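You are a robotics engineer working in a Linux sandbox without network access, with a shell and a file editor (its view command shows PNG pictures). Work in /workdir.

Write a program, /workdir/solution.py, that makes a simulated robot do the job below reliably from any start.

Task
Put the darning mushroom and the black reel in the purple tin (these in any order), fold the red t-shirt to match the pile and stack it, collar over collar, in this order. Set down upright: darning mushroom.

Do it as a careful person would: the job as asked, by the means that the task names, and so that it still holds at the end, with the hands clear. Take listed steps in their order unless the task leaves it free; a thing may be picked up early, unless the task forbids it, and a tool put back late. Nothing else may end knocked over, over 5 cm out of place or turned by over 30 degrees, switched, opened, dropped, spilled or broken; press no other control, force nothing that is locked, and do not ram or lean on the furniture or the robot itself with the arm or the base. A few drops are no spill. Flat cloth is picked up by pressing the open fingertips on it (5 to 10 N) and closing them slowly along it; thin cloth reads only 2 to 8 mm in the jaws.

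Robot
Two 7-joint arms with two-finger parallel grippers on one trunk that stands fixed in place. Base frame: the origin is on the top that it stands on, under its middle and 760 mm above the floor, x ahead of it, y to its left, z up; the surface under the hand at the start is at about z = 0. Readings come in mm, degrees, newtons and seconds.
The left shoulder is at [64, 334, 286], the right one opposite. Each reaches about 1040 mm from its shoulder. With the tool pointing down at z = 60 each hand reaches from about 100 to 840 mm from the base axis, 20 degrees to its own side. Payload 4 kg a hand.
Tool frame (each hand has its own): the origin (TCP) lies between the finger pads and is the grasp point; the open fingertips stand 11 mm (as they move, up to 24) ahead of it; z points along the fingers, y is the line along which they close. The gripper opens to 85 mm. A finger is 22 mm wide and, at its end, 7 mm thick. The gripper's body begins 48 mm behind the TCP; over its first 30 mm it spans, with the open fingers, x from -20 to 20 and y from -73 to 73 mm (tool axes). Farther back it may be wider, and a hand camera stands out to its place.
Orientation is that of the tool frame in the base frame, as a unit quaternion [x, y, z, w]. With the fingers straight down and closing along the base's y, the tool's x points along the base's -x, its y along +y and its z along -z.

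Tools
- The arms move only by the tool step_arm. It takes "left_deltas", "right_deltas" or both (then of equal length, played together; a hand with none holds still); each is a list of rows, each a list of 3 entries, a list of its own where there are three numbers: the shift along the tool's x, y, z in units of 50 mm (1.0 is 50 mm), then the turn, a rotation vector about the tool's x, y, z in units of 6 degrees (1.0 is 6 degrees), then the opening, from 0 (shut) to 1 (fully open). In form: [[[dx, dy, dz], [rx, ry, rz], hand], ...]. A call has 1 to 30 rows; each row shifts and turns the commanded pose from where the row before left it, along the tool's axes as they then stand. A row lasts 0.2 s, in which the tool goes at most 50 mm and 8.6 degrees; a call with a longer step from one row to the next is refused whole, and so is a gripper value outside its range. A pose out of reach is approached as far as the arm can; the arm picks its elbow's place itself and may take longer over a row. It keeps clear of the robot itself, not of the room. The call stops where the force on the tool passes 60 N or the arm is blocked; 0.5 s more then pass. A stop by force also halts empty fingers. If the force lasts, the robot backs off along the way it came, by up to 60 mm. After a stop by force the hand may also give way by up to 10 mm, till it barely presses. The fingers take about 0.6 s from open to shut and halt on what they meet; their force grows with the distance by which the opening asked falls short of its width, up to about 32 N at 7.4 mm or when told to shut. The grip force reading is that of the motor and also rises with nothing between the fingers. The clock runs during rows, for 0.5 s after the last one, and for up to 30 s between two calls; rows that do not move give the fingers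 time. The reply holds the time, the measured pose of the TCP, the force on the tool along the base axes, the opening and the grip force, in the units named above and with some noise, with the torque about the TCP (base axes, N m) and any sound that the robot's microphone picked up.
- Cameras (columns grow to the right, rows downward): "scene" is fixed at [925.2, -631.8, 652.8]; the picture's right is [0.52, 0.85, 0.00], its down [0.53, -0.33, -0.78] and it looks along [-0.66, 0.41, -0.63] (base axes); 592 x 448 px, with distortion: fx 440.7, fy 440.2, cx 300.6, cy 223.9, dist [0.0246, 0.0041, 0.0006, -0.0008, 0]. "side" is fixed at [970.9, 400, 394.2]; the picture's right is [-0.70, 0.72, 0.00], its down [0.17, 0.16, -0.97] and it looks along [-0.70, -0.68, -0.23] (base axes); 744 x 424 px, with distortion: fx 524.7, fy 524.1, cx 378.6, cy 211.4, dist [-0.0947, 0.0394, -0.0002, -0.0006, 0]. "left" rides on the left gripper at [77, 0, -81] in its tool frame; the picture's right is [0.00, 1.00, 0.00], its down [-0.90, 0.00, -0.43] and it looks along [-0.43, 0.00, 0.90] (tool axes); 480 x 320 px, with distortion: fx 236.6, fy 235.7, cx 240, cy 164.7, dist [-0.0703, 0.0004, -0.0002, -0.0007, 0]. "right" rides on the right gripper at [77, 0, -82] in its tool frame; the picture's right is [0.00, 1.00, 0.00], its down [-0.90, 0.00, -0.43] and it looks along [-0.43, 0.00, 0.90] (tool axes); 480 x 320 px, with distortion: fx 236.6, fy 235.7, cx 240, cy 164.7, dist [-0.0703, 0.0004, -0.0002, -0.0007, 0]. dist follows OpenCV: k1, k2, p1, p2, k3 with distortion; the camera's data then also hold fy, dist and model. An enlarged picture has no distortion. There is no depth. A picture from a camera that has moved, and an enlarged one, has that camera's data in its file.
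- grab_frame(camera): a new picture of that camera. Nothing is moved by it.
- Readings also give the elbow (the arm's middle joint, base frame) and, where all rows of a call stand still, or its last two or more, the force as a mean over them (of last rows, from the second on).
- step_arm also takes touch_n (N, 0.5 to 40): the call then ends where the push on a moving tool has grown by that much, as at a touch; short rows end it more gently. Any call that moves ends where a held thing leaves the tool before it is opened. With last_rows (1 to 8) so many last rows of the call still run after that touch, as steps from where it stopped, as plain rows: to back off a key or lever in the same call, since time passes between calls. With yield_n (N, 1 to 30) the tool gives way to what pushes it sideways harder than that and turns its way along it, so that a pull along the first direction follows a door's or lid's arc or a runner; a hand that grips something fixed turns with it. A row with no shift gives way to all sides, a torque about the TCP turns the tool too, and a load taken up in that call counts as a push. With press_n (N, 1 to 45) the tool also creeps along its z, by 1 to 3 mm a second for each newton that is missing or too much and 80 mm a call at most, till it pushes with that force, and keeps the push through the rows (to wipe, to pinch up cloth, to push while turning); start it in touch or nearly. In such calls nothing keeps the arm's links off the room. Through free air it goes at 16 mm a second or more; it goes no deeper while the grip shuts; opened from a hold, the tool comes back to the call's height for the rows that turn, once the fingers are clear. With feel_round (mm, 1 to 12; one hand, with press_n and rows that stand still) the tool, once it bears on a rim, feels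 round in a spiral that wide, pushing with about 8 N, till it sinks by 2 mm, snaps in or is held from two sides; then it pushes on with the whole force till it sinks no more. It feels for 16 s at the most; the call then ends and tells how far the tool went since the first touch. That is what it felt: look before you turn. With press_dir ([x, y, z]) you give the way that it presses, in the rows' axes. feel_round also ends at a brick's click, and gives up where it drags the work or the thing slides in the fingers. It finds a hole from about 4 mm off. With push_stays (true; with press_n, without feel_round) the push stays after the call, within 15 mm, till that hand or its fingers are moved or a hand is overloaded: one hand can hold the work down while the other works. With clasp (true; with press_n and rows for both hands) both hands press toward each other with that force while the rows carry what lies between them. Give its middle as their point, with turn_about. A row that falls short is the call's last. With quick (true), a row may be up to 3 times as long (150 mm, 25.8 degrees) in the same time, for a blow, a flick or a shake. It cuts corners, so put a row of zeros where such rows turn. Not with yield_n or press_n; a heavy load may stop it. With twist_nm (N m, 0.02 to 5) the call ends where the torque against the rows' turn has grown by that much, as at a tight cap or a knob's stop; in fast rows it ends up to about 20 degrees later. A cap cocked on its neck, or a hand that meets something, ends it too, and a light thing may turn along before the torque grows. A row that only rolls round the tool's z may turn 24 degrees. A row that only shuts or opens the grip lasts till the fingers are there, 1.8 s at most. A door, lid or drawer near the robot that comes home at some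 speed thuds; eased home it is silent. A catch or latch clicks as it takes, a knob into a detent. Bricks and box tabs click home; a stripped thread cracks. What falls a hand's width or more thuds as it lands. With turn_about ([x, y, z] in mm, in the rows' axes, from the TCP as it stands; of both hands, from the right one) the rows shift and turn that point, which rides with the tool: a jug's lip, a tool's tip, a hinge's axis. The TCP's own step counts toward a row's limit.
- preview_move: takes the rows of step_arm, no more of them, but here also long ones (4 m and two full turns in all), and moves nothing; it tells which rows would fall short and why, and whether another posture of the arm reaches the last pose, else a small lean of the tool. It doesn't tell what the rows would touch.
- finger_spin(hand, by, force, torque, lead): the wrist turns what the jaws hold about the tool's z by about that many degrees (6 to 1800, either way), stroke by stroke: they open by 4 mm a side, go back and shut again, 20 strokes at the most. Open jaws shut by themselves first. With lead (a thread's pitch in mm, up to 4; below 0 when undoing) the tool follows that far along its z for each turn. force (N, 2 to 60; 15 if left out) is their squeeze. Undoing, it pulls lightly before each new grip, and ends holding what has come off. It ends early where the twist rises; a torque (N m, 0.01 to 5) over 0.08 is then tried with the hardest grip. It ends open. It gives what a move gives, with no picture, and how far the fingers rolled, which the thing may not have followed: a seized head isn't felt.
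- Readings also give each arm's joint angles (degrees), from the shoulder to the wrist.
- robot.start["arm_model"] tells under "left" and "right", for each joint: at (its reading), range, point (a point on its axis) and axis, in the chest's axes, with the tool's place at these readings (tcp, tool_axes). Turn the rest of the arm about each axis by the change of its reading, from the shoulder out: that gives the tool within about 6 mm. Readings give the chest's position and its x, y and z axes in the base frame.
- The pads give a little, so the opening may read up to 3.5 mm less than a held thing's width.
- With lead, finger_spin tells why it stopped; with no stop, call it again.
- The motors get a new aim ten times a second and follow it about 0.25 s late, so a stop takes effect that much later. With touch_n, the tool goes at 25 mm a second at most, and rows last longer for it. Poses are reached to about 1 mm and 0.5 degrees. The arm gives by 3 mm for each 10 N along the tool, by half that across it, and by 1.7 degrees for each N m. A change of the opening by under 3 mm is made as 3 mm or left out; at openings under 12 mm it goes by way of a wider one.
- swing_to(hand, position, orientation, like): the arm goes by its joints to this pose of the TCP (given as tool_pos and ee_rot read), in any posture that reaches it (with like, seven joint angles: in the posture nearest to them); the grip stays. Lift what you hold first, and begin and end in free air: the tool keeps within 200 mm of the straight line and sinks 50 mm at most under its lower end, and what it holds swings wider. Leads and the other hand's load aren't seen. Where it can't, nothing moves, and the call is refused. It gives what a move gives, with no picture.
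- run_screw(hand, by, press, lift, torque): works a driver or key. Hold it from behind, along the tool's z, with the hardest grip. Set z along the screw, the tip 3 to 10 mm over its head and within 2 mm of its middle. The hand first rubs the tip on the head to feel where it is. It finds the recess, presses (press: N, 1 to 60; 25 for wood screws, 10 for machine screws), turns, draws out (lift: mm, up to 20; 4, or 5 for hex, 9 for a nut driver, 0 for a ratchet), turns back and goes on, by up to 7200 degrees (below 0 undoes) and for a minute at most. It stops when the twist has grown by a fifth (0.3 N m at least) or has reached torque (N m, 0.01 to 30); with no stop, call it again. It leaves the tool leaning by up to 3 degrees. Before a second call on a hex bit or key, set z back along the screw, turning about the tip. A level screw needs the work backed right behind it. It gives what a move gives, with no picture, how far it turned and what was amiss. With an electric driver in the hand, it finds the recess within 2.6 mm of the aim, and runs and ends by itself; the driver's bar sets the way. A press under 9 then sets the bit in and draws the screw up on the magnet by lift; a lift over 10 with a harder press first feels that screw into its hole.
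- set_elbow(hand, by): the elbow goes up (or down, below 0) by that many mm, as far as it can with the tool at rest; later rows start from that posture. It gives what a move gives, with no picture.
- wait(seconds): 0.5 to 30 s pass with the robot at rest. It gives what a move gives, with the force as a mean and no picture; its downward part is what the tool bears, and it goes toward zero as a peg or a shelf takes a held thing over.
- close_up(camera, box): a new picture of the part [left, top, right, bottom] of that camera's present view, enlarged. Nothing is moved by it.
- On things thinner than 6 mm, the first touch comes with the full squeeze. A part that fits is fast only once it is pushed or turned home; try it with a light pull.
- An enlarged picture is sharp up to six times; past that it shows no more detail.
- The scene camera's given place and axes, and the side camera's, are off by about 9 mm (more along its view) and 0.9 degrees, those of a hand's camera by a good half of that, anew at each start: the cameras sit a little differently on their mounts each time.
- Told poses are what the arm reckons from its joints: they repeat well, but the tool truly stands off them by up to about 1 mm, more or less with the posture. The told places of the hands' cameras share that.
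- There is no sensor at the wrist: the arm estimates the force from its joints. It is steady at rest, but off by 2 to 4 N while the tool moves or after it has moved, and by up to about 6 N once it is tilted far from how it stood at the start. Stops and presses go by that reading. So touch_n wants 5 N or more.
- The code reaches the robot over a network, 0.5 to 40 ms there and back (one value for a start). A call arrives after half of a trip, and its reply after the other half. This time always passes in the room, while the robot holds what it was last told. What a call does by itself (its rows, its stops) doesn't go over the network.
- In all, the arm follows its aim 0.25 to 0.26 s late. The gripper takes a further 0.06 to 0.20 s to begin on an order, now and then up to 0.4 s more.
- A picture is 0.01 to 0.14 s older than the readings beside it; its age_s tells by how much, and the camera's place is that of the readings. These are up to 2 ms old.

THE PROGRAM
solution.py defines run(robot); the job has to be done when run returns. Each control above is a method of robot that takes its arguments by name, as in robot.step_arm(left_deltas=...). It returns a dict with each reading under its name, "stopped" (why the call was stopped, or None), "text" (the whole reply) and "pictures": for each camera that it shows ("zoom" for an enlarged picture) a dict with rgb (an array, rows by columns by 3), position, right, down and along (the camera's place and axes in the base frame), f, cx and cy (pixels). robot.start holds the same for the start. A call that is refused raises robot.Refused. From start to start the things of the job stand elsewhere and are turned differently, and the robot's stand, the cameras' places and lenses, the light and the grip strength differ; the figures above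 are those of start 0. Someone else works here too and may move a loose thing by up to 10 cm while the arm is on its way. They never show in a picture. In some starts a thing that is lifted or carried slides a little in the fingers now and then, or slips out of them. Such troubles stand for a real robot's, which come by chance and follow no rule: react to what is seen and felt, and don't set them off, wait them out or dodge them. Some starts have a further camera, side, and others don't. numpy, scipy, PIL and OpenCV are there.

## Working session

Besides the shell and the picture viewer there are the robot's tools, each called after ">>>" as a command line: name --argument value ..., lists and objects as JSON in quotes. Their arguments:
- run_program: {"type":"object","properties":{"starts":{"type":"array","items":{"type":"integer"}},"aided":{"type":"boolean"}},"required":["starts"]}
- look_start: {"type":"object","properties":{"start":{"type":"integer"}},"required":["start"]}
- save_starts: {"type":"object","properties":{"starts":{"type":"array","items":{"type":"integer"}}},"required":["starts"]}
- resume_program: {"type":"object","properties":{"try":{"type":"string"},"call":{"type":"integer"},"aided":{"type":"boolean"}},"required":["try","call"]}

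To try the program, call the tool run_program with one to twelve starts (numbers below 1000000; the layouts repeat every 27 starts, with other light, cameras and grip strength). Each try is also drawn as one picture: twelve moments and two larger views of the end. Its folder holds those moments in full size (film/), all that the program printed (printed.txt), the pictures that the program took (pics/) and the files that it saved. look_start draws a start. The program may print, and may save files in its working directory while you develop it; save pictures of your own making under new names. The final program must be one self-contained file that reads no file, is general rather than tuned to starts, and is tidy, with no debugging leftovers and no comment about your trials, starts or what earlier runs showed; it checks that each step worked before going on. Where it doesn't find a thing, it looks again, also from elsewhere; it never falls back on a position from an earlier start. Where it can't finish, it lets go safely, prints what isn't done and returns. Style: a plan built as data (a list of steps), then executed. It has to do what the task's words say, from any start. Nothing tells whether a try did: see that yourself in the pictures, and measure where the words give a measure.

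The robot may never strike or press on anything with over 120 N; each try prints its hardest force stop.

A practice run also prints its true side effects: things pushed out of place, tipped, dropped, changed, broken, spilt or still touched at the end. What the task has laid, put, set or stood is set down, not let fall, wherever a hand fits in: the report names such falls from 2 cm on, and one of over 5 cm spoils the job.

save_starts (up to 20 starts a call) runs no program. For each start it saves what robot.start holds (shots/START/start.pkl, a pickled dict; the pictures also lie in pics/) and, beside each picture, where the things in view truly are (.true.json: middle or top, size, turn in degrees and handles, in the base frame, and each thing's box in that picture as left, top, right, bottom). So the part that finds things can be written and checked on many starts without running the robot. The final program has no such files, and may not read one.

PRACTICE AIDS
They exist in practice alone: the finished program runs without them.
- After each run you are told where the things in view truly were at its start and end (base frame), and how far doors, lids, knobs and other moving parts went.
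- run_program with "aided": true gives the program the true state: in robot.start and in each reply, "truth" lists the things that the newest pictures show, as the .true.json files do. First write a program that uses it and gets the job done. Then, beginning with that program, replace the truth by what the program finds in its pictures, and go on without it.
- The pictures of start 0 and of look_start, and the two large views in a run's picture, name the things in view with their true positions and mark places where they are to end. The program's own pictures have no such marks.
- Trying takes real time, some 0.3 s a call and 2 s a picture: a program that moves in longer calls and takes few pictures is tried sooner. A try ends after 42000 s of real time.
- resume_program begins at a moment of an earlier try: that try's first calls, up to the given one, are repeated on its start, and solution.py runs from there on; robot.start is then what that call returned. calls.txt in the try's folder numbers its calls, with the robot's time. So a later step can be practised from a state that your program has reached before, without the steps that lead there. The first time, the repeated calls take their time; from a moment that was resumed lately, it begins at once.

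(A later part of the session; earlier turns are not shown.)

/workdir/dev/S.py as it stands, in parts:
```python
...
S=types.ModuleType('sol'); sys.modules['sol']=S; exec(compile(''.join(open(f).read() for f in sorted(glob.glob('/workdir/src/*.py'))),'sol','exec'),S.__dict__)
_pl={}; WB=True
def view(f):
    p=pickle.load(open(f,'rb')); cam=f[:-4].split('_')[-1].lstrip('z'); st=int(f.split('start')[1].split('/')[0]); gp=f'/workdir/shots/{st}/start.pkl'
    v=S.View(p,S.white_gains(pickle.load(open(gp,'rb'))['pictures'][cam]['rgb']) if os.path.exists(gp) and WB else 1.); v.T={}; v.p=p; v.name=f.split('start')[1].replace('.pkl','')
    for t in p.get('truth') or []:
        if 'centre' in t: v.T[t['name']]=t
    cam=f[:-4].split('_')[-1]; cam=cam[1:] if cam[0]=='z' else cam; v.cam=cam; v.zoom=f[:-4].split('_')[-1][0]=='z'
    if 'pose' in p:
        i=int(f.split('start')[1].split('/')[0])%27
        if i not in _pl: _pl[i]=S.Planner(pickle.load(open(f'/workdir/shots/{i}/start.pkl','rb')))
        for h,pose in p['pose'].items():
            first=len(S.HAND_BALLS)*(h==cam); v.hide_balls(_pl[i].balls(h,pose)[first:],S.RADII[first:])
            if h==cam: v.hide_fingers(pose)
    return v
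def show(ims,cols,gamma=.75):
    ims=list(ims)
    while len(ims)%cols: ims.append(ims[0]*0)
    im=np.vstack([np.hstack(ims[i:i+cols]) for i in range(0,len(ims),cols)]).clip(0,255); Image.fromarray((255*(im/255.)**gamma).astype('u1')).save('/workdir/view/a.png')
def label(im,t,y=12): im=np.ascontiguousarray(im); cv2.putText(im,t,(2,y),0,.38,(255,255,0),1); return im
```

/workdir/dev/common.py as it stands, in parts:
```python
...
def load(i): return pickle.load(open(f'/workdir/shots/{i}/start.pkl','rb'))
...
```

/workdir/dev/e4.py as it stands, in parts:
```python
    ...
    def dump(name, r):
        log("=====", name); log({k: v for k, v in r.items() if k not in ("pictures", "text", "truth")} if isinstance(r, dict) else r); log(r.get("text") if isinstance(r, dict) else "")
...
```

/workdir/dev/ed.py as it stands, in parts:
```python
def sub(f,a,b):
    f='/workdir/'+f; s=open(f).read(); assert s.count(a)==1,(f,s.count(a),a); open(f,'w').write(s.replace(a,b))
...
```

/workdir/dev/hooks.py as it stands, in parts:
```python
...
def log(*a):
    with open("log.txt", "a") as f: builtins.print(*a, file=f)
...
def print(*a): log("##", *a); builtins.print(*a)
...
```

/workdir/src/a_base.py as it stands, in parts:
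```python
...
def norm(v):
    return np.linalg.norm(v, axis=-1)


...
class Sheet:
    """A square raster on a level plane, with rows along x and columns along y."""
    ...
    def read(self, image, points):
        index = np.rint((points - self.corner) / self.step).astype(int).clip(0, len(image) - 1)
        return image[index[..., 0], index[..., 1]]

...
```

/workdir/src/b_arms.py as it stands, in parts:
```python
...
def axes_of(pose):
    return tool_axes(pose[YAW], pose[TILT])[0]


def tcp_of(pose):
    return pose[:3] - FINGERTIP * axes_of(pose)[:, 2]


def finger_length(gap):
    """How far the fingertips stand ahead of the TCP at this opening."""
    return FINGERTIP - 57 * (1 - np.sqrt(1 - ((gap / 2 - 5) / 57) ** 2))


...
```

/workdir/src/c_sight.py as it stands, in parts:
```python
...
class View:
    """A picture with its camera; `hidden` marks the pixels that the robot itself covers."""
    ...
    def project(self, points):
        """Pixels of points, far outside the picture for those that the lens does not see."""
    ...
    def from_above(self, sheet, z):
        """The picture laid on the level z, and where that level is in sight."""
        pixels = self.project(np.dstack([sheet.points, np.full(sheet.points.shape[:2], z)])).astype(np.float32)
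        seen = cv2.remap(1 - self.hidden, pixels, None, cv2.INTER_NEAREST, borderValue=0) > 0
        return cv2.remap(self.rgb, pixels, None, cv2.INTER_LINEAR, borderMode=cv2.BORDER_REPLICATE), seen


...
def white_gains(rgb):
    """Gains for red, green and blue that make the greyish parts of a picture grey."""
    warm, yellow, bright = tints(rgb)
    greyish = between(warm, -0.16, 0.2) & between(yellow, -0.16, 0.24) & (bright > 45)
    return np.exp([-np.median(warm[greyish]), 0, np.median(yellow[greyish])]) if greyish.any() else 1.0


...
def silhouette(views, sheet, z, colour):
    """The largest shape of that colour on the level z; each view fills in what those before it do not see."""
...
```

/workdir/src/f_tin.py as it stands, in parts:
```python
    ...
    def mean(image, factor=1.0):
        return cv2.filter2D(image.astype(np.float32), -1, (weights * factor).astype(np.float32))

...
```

View /workdir/view/a.png

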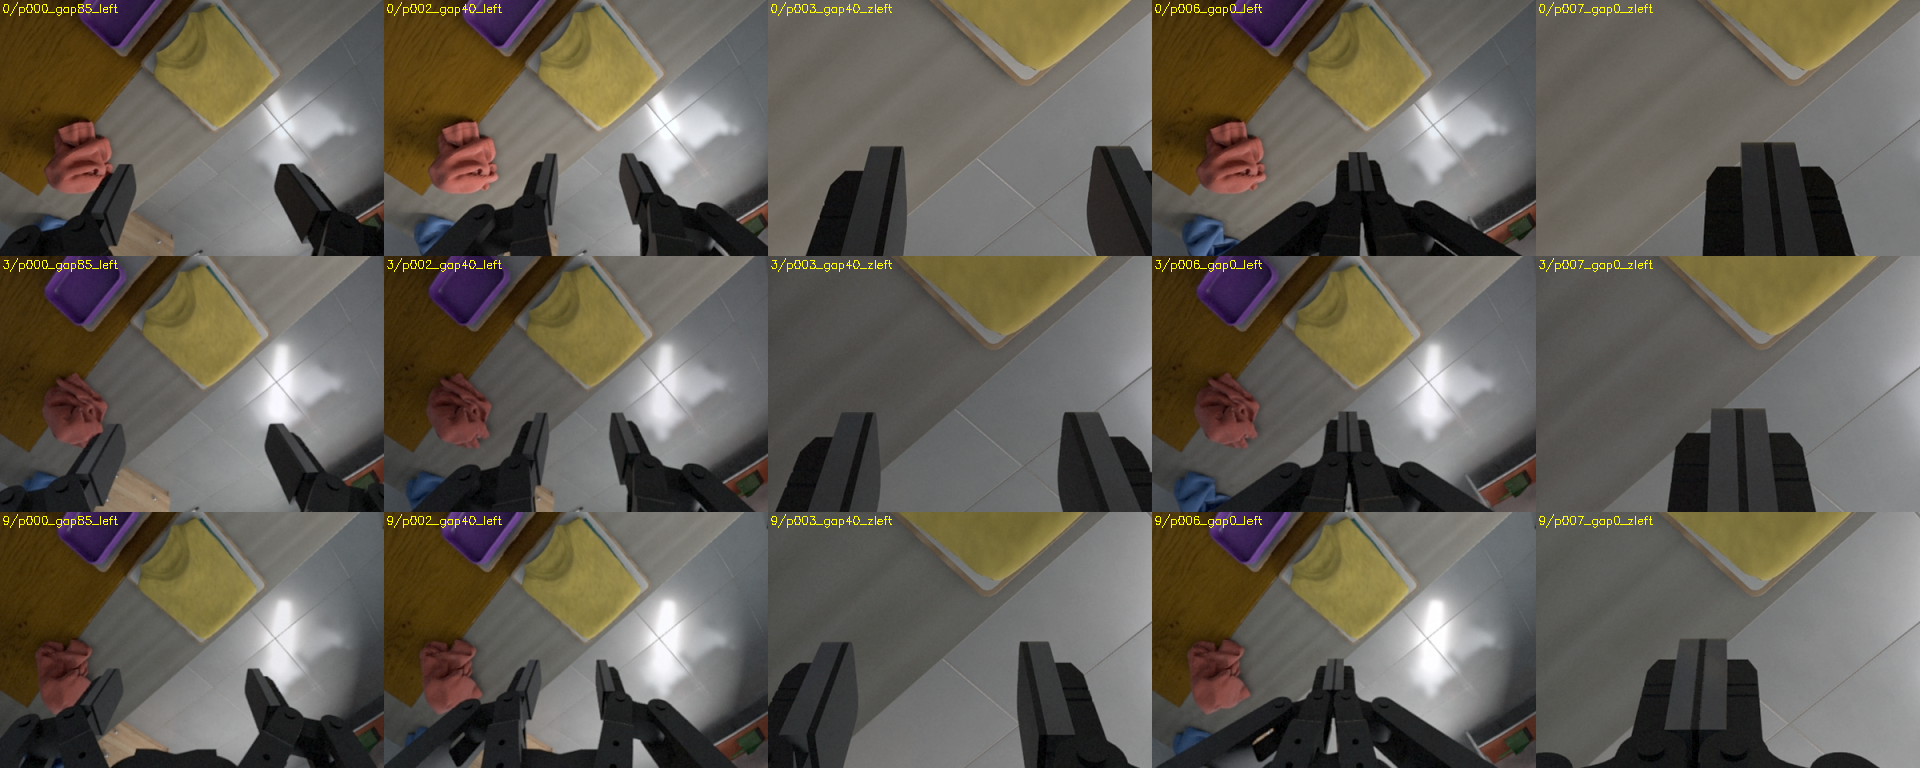

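```bash
cd /workdir; cat > /tmp/cal.py <<'E'
import sys; sys.path.insert(0,'/workdir/dev')
from S import *
from scipy import ndimage, optimize
import itertools
np.set_printoptions(precision=1,suppress=True)
def probes(gap,T):
    half,tip=gap/2,S.finger_length(gap)
    out=[]
    for side in (1,-1):
        for y in (1,2.5,4,5.5):
            for d in (.6,1.8,3.5): out+= [(11,side*(half+y),tip-d,1),(11,side*(half+y),tip+d,-1)]
        for z in (1,2.5,4,5.5):
            for d in (.5,1.5,3): out+= [(11,side*(half+T-d),tip-z,1),(11,side*(half+T+d),tip-z,-1)]
    return np.array(out)
def cal(va,vb,gaps,T=7):
    ch=np.log(va.rgb+6)-np.log(vb.rgb+6); ch-=np.median(ch[:150],(0,1))
    ev=cv2.GaussianBlur((S.norm(cv2.GaussianBlur(ch,(0,0),.6))/.5).clip(0,1),(0,0),.7)
    pr=np.concatenate([probes(g,T) for g in gaps]); pose=va.p['pose'][va.cam]; A=S.axes_of(pose); P=S.tcp_of(pose)+pr[:,:3]@A.T
    def score(d):
        px=va.project(P-(d@A.T)[...,None,:])
        return ndimage.map_coordinates(ev,np.moveaxis(px[...,::-1],-1,0),order=1)@pr[:,3]/len(pr)*2
    G=np.array(list(itertools.product(np.arange(-18.,19,1.5),repeat=3))); g=G[score(G).argmax()]
    r=optimize.minimize(lambda d:-score(d),g,method='Nelder-Mead',options=dict(initial_simplex=g+np.r_[np.zeros((1,3)),np.eye(3)],xatol=.05))
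    return r.x,-r.fun,ev,va.project(P-r.x@A.T),pr
D=[];ims=[]
for r in sorted(glob.glob('/workdir/runs/01[23]_start*')):
    for h in S.HANDS:
        v={g:view(glob.glob(f'{r}/p*gap{g}_{h}.pkl')[0]) for g in (85,40,0)}
        gp={g:v[g].p['pose'][h][6] for g in v}
        a=cal(v[85],v[40],[gp[85],gp[40]]); b=cal(v[85],v[0],[gp[85]]); c=cal(v[85],v[40],[gp[40]])
        print(r[-7:],h,gp[85],gp[40],a[0],round(a[1],2),b[0]-a[0],round(b[1],2),c[0]-a[0],round(c[1],2)); D.append(a[0])
        im=np.dstack([a[2]]*3)*255; k=2; im=np.ascontiguousarray(cv2.resize(im[170:240,110:370],None,fx=k,fy=k).astype('u1'))
        for p,w in zip(a[3],a[4][:,3]): cv2.circle(im,tuple(np.rint((p-[110,170]+.5)*k-.5).astype(int)),0,(0,160,0) if w>0 else (255,0,0))
        ims.append(im)
print(np.mean(D,0),np.std(D,0)); show(ims,3,1)
E
python3 /tmp/cal.py
```

```text
_start0 left 85.2 40.4 [-4.7 -8.5  3.8] 0.83 [-0.1 -0.  -0.3] 0.84 [-0.2 -0.1  0.6] 0.83
_start0 right 85.2 39.6 [3.1 3.7 1.6] 0.74 [ 0.3 -0.1 -0.1] 0.79 [-1.   0.1  1.4] 0.72
_start1 left 85.2 40.0 [-6.   6.6 10.9] 0.83 [-0.  -0.1 -0.1] 0.83 [ 0.2  0.1 -0.2] 0.83
_start1 right 85.2 40.8 [-0.9  0.5  8.4] 0.82 [-0.1 -0.  -0.1] 0.83 [ 0.3  0.  -0.2] 0.83
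_start2 left 85.1 40.0 [ 0.4  4.  -4.2] 0.67 [ 2.6  2.2 -3.4] 0.71 [-0.5 -0.3  1. ] 0.81
_start2 right 85.1 40.3 [-6.2  4.3  6.4] 0.77 [ 0.1 -0.1 -0.5] 0.76 [-0.2 -0.   0.5] 0.81
_start3 left 85.1 39.5 [-2.2 -2.5  5.6] 0.78 [ 0.2 -0.3 -0.6] 0.79 [-0.3  0.2  0.8] 0.82
_start3 right 85.1 40.3 [-3.6 -1.5  3.9] 0.69 [-0.   0.1  0.4] 0.69 [-0.2 -0.1  0.3] 0.69
_start4 left 85.1 39.6 [ 3.7 -1.5  3.7] 0.79 [ 0.  -0.1 -0.3] 0.76 [-0.2  0.1  0.5] 0.83
_start4 right 85.1 40.0 [-2.1  2.8  3.4] 0.69 [ 0.2  0.3 -0.2] 0.68 [-0.5 -0.4  0.8] 0.73
_start5 left 85.3 40.1 [-1.7  4.5  3.6] 0.8 [-0.1 -0.  -0.1] 0.81 [ 0.3  0.  -0.1] 0.81
_start5 right 85.3 39.4 [2.3 0.5 1.1] 0.78 [ 0.1  0.1 -0.2] 0.77 [-0.4 -0.2  0.9] 0.8
start11 left 85.1 40.3 [ 3.4 -3.5 -4.4] 0.69 [ 0.8  0.7 -1.3] 0.61 [-0.4 -0.2  0.8] 0.78
start11 right 85.1 40.3 [ 4.7  0.2 -6.5] 0.77 [ 0.1  0.1 -0.5] 0.77 [-0.1  0.   0.3] 0.78
start12 left 85.2 40.5 [-4.1  2.1 -6.7] 0.76 [-0.  -0.  -0.2] 0.79 [-0.1 -0.   0.6] 0.75
start12 right 85.2 39.5 [ 0.4  5.6 -2.1] 0.6 [ 0.3  0.2 -0.4] 0.68 [-1.  -0.3  1.3] 0.56
_start6 left 85.2 40.4 [ 0.6  4.8 -2. ] 0.76 [ 0.2  0.3 -0.3] 0.72 [-0.  -0.1  0.1] 0.81
_start6 right 85.2 40.0 [13.4  7.6 -4.5] 0.8 [-0.1  0.  -0.1] 0.81 [-0.2 -0.1  0.5] 0.8
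_start7 left 85.1 39.9 [ 4.3  1.5 -7.9] 0.8 [-0.  0.  0.] 0.78 [ 0.3 -0.1 -0.5] 0.81
_start7 right 85.1 39.5 [-0.5  2.2  6.3] 0.8 [ 0.1  0.1 -0.4] 0.8 [-0.1 -0.1  0.3] 0.82
_start8 left 85.3 39.5 [ 4.7 -0.8 -3.3] 0.68 [ 0.2 -0.2 -0.3] 0.61 [ 0.1  0.2 -0.1] 0.78
_start8 right 85.3 39.5 [-4.1  1.8  7.8] 0.61 [ 0.5 -0.3 -0.8] 0.64 [-1.2  0.1  2.1] 0.62
_start9 left 85.2 40.4 [ -0.5   6.7 -14.7] 0.78 [-0.2 -0.1 -0. ] 0.79 [ 0.1  0.1 -0.2] 0.78
_start9 right 85.2 39.6 [-5.4 -7.5 15.6] 0.63 [ 0.2 -0.1 -0.1] 0.7 [-1.1 -0.1  1.1] 0.58
[-0.   1.4  1.1] [4.4 4.1 6.7]
```

View /workdir/view/a.png

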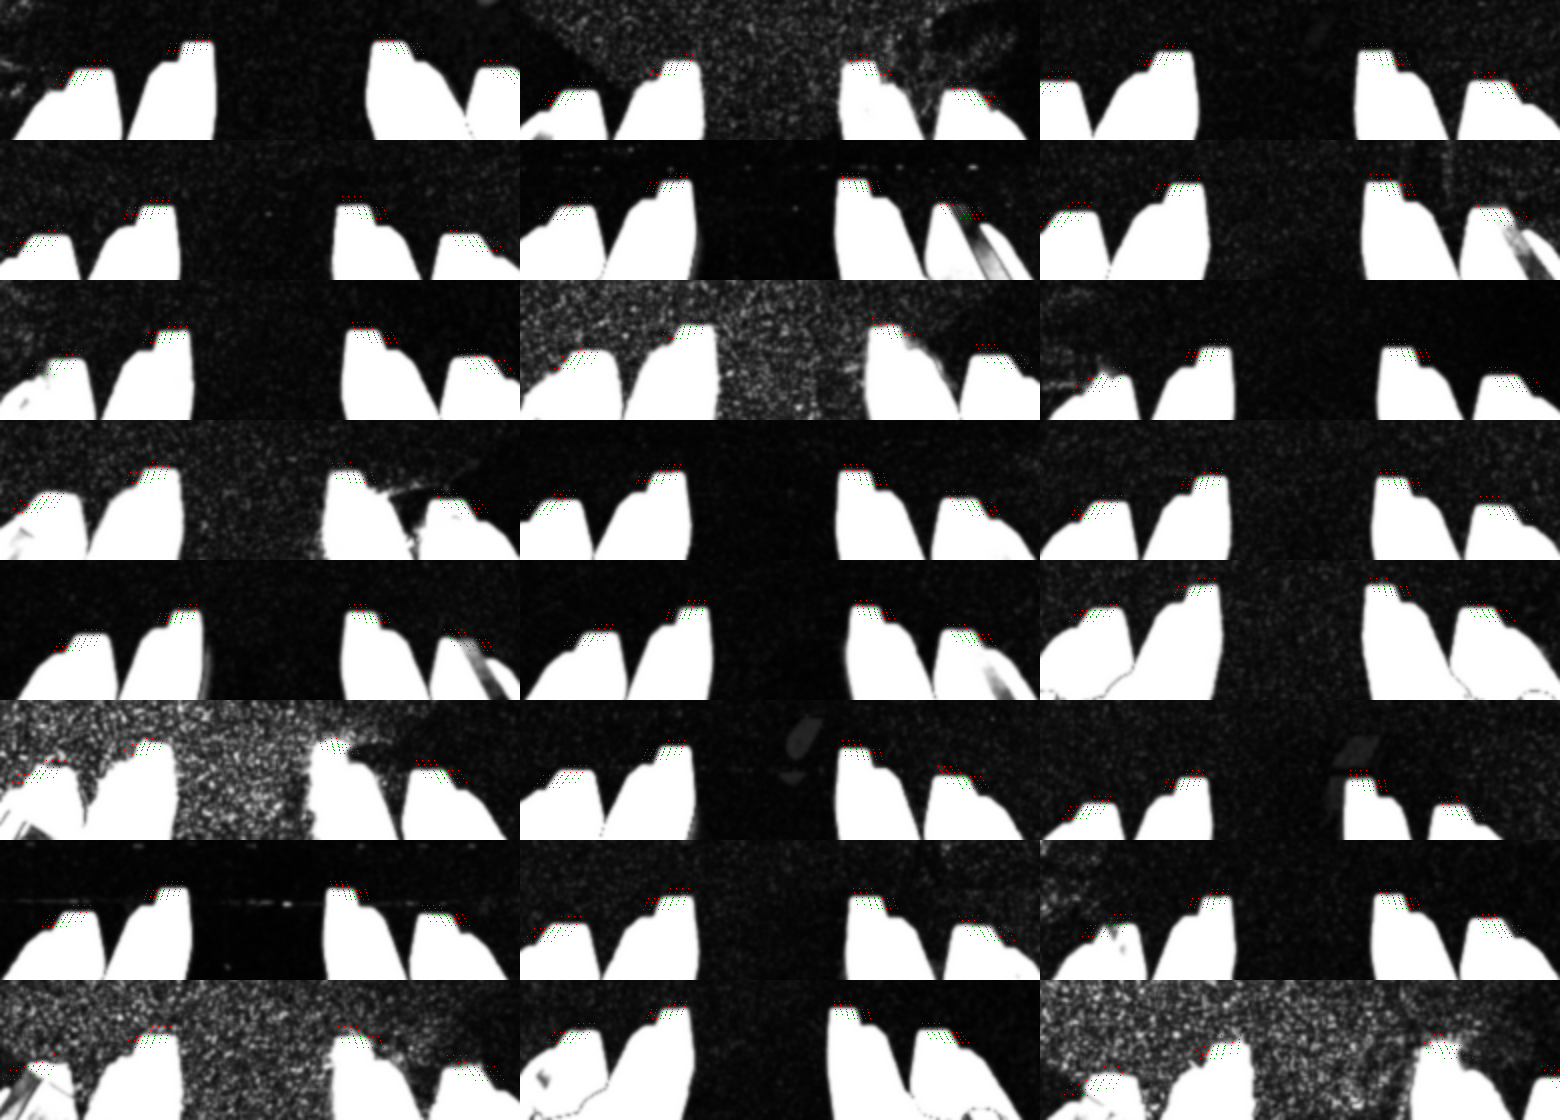

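```bash
cd /workdir; cat > /tmp/mkoff.py <<'E'
exec(open('/tmp/cal.py').read().split('D=[]')[0])
O={}
for r in sorted(glob.glob('/workdir/runs/01[23]_start*')):
    for h in S.HANDS:
        v={g:view(glob.glob(f'{r}/p*gap{g}_{h}.pkl')[0]) for g in (85,40)}
        O[int(r.split('start')[1]),h]=cal(v[85],v[40],[v[g].p['pose'][h][6] for g in v])[0]
pickle.dump(O,open('/workdir/dev/offsets.pkl','wb'))
E
python3 /tmp/mkoff.py
python3 - <<'E'
import sys; sys.path.insert(0,'/workdir/dev')
from ed import *
sub('/workdir/dev/S.py',"""    v=S.View(p,S.white_gains(pickle.load(open(gp,'rb'))['pictures'][cam]['rgb']) if os.path.exists(gp) and WB else 1.); v.T={}""",
"""    v=S.View(p,p['gains'] if 'gains' in p else S.white_gains(pickle.load(open(gp,'rb'))['pictures'][cam]['rgb']) if os.path.exists(gp) and WB else 1.); v.T={}
    if cam in S.HANDS and 'pose' in p and CAL: v.position+=S.axes_of(p['pose'][cam])@p.get('offset',OFF.get((st,cam),np.zeros(3)))
    pass""")
sub('/workdir/dev/S.py',"_pl={}; WB=True","_pl={}; WB=True; CAL=not os.environ.get('NOCAL'); OFF=pickle.load(open('/workdir/dev/offsets.pkl','rb'))")
E
cat dev/ed.py
cat > /tmp/acc.py <<'E'
import sys; sys.path.insert(0,'/workdir/dev')
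from S import *
E={'app':[], 'far':[]}
for r in sorted(glob.glob('/workdir/runs/011_start*')):
    for f in sorted(glob.glob(r+'/p0[0-3]*_approach_*.pkl'))[:3]+sorted(glob.glob(r+'/p0[0-3]*_things_z*.pkl'))[:2]:
        v=view(f)
        for t in (S.MUSHROOM,S.REEL):
            if t.name in v.T:
                c=np.array(v.T[t.name]['centre']); base=c[2]-(32 if t is S.MUSHROOM else 20)
                p,m=t.find(v,c[:2],30,base)
                if m>.6: E['app' if 'appr' in f else 'far'].append(S.norm(p-c[:2]))
for k,e in E.items(): print(k,len(e),np.percentile(e,[50,80,95,100]).round(1))
E
python3 /tmp/acc.py; NOCAL=1 python3 /tmp/acc.py
```

```text
def sub(f,a,b):
    f='/workdir/'+f; s=open(f).read(); assert s.count(a)==1,(f,s.count(a),a); open(f,'w').write(s.replace(a,b))
def cut(f,a,b,new):
    f='/workdir/'+f; s=open(f).read(); i=s.index(a); j=s.index(b,i) if b else len(s); open(f,'w').write(s[:i]+new+s[j:])
app 26 [ 4.2  8.2 10.4 12.1]
far 48 [ 7.8 12.8 14.4 16.5]
app 26 [ 4.2  8.2 10.4 12.1]
far 48 [ 7.8 12.8 14.4 16.5]Traceback (most recent call last):
  File "<stdin>", line 3, in <module>
  File "/workdir/dev/ed.py", line 2, in sub
    f='/workdir/'+f; s=open(f).read(); assert s.count(a)==1,(f,s.count(a),a); open(f,'w').write(s.replace(a,b))
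                       ~~~~^^^
FileNotFoundError: [Errno 2] No such file or directory: '/workdir//workdir/dev/S.py'
```

```bash
cd /workdir; python3 - <<'E'
import sys; sys.path.insert(0,'/workdir/dev')
from ed import *
sub('dev/S.py',"""    v=S.View(p,S.white_gains(pickle.load(open(gp,'rb'))['pictures'][cam]['rgb']) if os.path.exists(gp) and WB else 1.); v.T={}""",
"""    v=S.View(p,p['gains'] if 'gains' in p else S.white_gains(pickle.load(open(gp,'rb'))['pictures'][cam]['rgb']) if os.path.exists(gp) and WB else 1.)
    if cam in S.HANDS and 'pose' in p and CAL: v.position+=S.axes_of(p['pose'][cam])@p.get('offset',OFF.get((st,cam),np.zeros(3)))
    v.T={}""")
sub('dev/S.py',"_pl={}; WB=True","_pl={}; WB=True; CAL=not os.environ.get('NOCAL'); OFF=pickle.load(open('/workdir/dev/offsets.pkl','rb'))")
E
python3 /tmp/acc.py
```

```text
app 26 [1.5 2.4 4.4 4.9]
far 48 [3.2 4.4 6.4 6.5]
```

```bash
cd /workdir; cat > dev/looks.py <<'E'
# looks.py RUN -> builds dev/looks_RUN.pkl: list of dict(start,file,rgb,mask,truth,centre)
import sys; sys.path.insert(0,'/workdir/dev')
from S import *
def truth(v):
    for t in v.p.get('truth') or []:
        if t['name']=='red t-shirt' and 'own_corners' in t: return np.array(t['own_corners']+[t['neck']],float)
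def load(run):
    fn=f'/workdir/dev/looks_{run}.pkl'
    if os.path.exists(fn): return pickle.load(open(fn,'rb'))
    L=[]
    for r in sorted(glob.glob(f'/workdir/runs/{run}_start*'),key=lambda r:int(r.split('start')[1])):
        last=None
        for n in sorted(glob.glob(r+'/p*_look_*.note')):
            o=pickle.load(open(n,'rb'))['outline']; v=view(n[:-5]+'.pkl'); T=truth(v)
            if T is None or (last is not None and np.abs(T-last).max()<6): continue
            last=T; c=(o.min(0)+o.max(0))/2; sh=S.Sheet(c,440,2.); m,_=S.silhouette([v],sh,5,S.is_red)
            L.append(dict(start=int(r.split('start')[1]),n=int(os.path.basename(n)[1:4]),file=n[:-5]+'.pkl',rgb=v.from_above(sh,5)[0].clip(0,255).astype('u1'),mask=m,truth=T,centre=c))
    pickle.dump(L,open(fn,'wb')); return L
def tile(d,px=150,half=330,draw=None,text=''):
    a=int((440-half)/2); im=d['rgb'][a:-a,a:-a].astype('f4'); im=im*(110/max(np.median(im[d['mask'][a:-a,a:-a]][:,0]),30))
    im=np.ascontiguousarray(cv2.resize(im,(px,px),interpolation=cv2.INTER_AREA).clip(0,255).astype('u1'))
    P=lambda p:np.rint(((np.asarray(p)[...,:2]-d['centre']+half)*px/(2*half))[...,::-1]).astype('i4')
    if draw: draw(im,P)
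    for p,col in zip(d['truth'],[(0,255,0),(0,160,0),(0,255,255),(60,120,255),(255,255,255)]): cv2.circle(im,tuple(P(p).tolist()),2,col,-1)
    return label(im,f"{d['start']}/{d['n']} {text}",10)
if __name__=='__main__':
    L=load(sys.argv[1]); print(len(L)); st=[int(s) for s in sys.argv[2].split(',')] if len(sys.argv)>2 else None
    show([tile(d) for d in L if st is None or d['start'] in st],13,.8)
E
python3 dev/looks.py 011
```

```text
150
```

View /workdir/view/a.png

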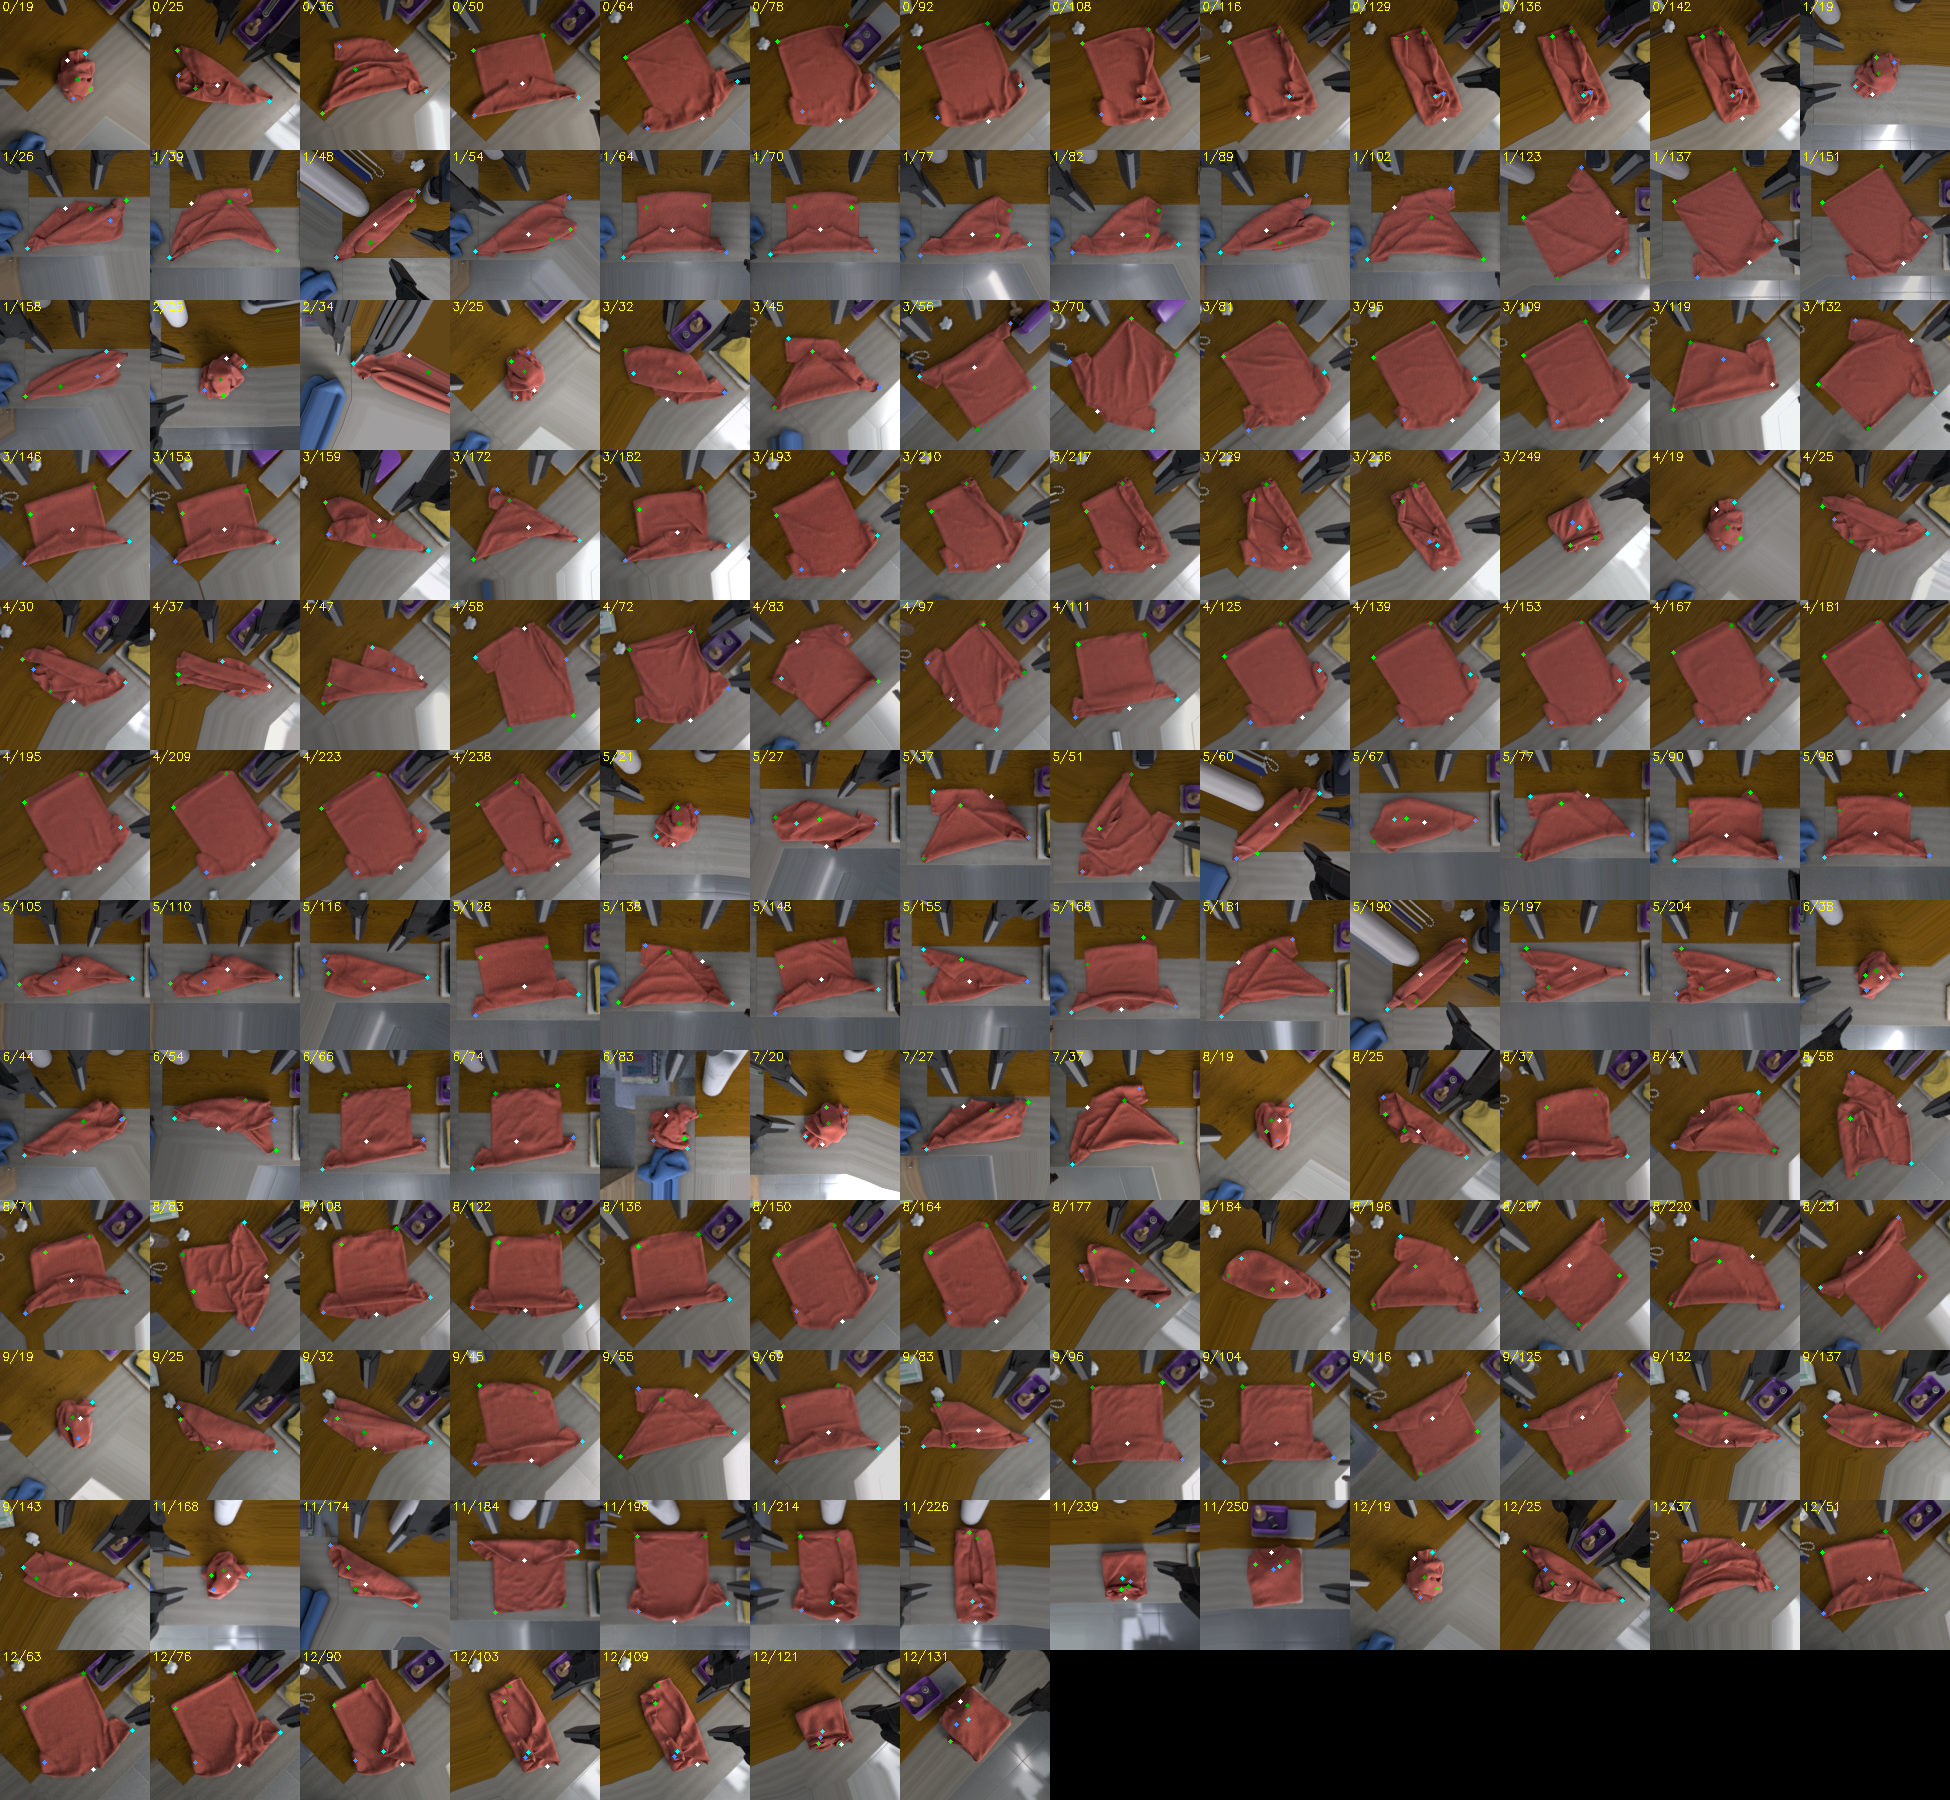

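```bash
cd /workdir; cat > /tmp/l2.py <<'E'
import sys; sys.path.insert(0,'/workdir/dev')
from looks import *
L=load('011'); D={(d['start'],d['n']):d for d in L}
K=[(0,92),(1,123),(3,132),(4,125),(11,198),(12,63),(0,142),(11,214),(11,226),(12,109),(11,250),(12,131)]
show([tile(D[k],330,300) for k in K],6,.8)
E
python3 /tmp/l2.py; for s in 3 11 12; do grep LOOK runs/011_start$s/log.txt | tail -4 | sed 's/truth.*\]\]//'; done
```

```text
LOOK p229_look_right.pkl t=585.3 wall=7632 spread 0.64  0.58 39.0
LOOK p236_look_right.pkl t=603.8 wall=7915 spread 0.50  0.45 38.0
LOOK p237_look_right.pkl t=605.0 wall=7919 spread 0.50  0.45 38.0
LOOK p249_look_right.pkl t=626.9 wall=8218 spread 0.28  0.26 50.0
LOOK p226_look_right.pkl t=244.9 wall=2901 spread 0.51  0.48 37.0
LOOK p227_look_right.pkl t=246.5 wall=2906 spread 0.50  0.48 37.0
LOOK p239_look_right.pkl t=271.7 wall=3294 spread 0.26  0.27 50.0
LOOK p250_look_left.pkl t=294.9 wall=3806 spread 0.31  0.31 88.0
LOOK p104_look_right.pkl t=277.2 wall=4108 spread 0.52  0.49 49.0
LOOK p109_look_right.pkl t=294.1 wall=4385 spread 0.51  0.48 49.0
LOOK p121_look_right.pkl t=317.3 wall=4791 spread 0.28  0.27 49.0
LOOK p131_look_left.pkl t=338.0 wall=5269 spread 0.30  0.32 86.0
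```

View /workdir/view/a.png

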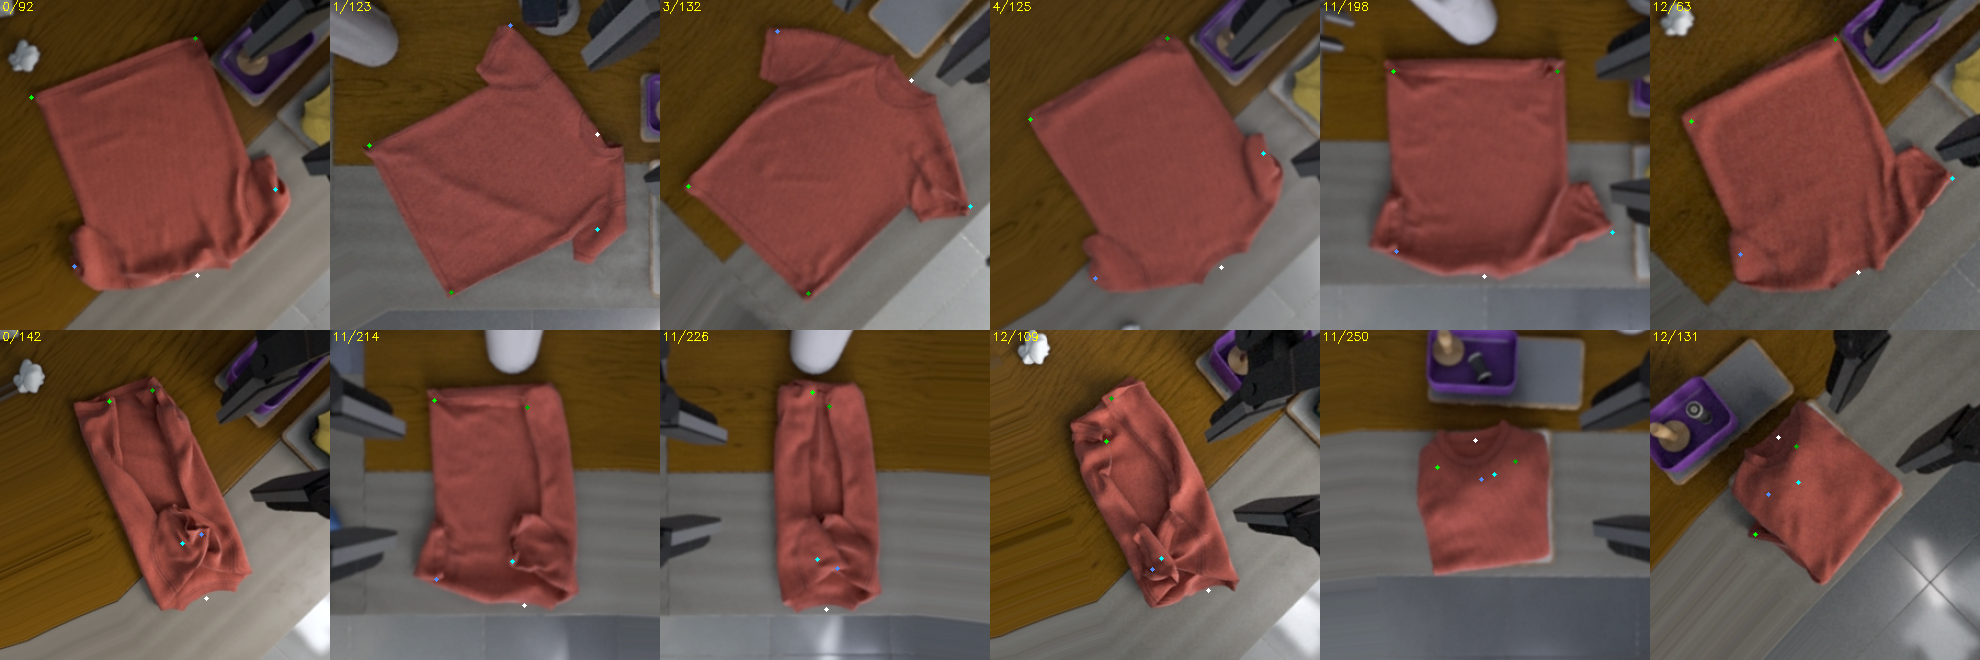

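```bash
cd /workdir; python3 - <<'E'
import sys; sys.path.insert(0,'/workdir/dev')
from S import *
ims=[]
for st in (1,0):
    s=pickle.load(open(f'shots/{st}/start.pkl','rb'))
    for c in ('scene','side'):
        if c in s['pictures']: ims.append(cv2.resize(s['pictures'][c]['rgb'],(640,430)))
show(ims,2,.8)
E
grep -h "  !" runs/011_start*/log.txt | sed 's/row[s]* [0-9, -]*//g; s/[0-9.]\+/N/g' | cut -c1-150 | sort | uniq -c | sort -rn | head -20
```

```text
     42   ! left hand out of reach, approached as far as the arm can: (: the arm would meet the other arm; short by N mm and N degrees)
     21   ! left hand out of reach, approached as far as the arm can: (: the arm would meet the robot's body; short by N mm and N degrees)
     13   ! stopped in (left hand): the force on the tool changed by as much as was asked; the commanded pose now lies on the row's line, as far along as the 
     11   ! stopped in (right hand): the force on the tool changed by as much as was asked; the commanded pose now lies on the row's line, as far along as the
      7   ! right hand out of reach, approached as far as the arm can: (: the arm would meet the other arm; short by N mm and N degrees)
      1   ! right hand out of reach, approached as far as the arm can: (: the arm would meet the robot's body; short by N mm and N degrees)
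```

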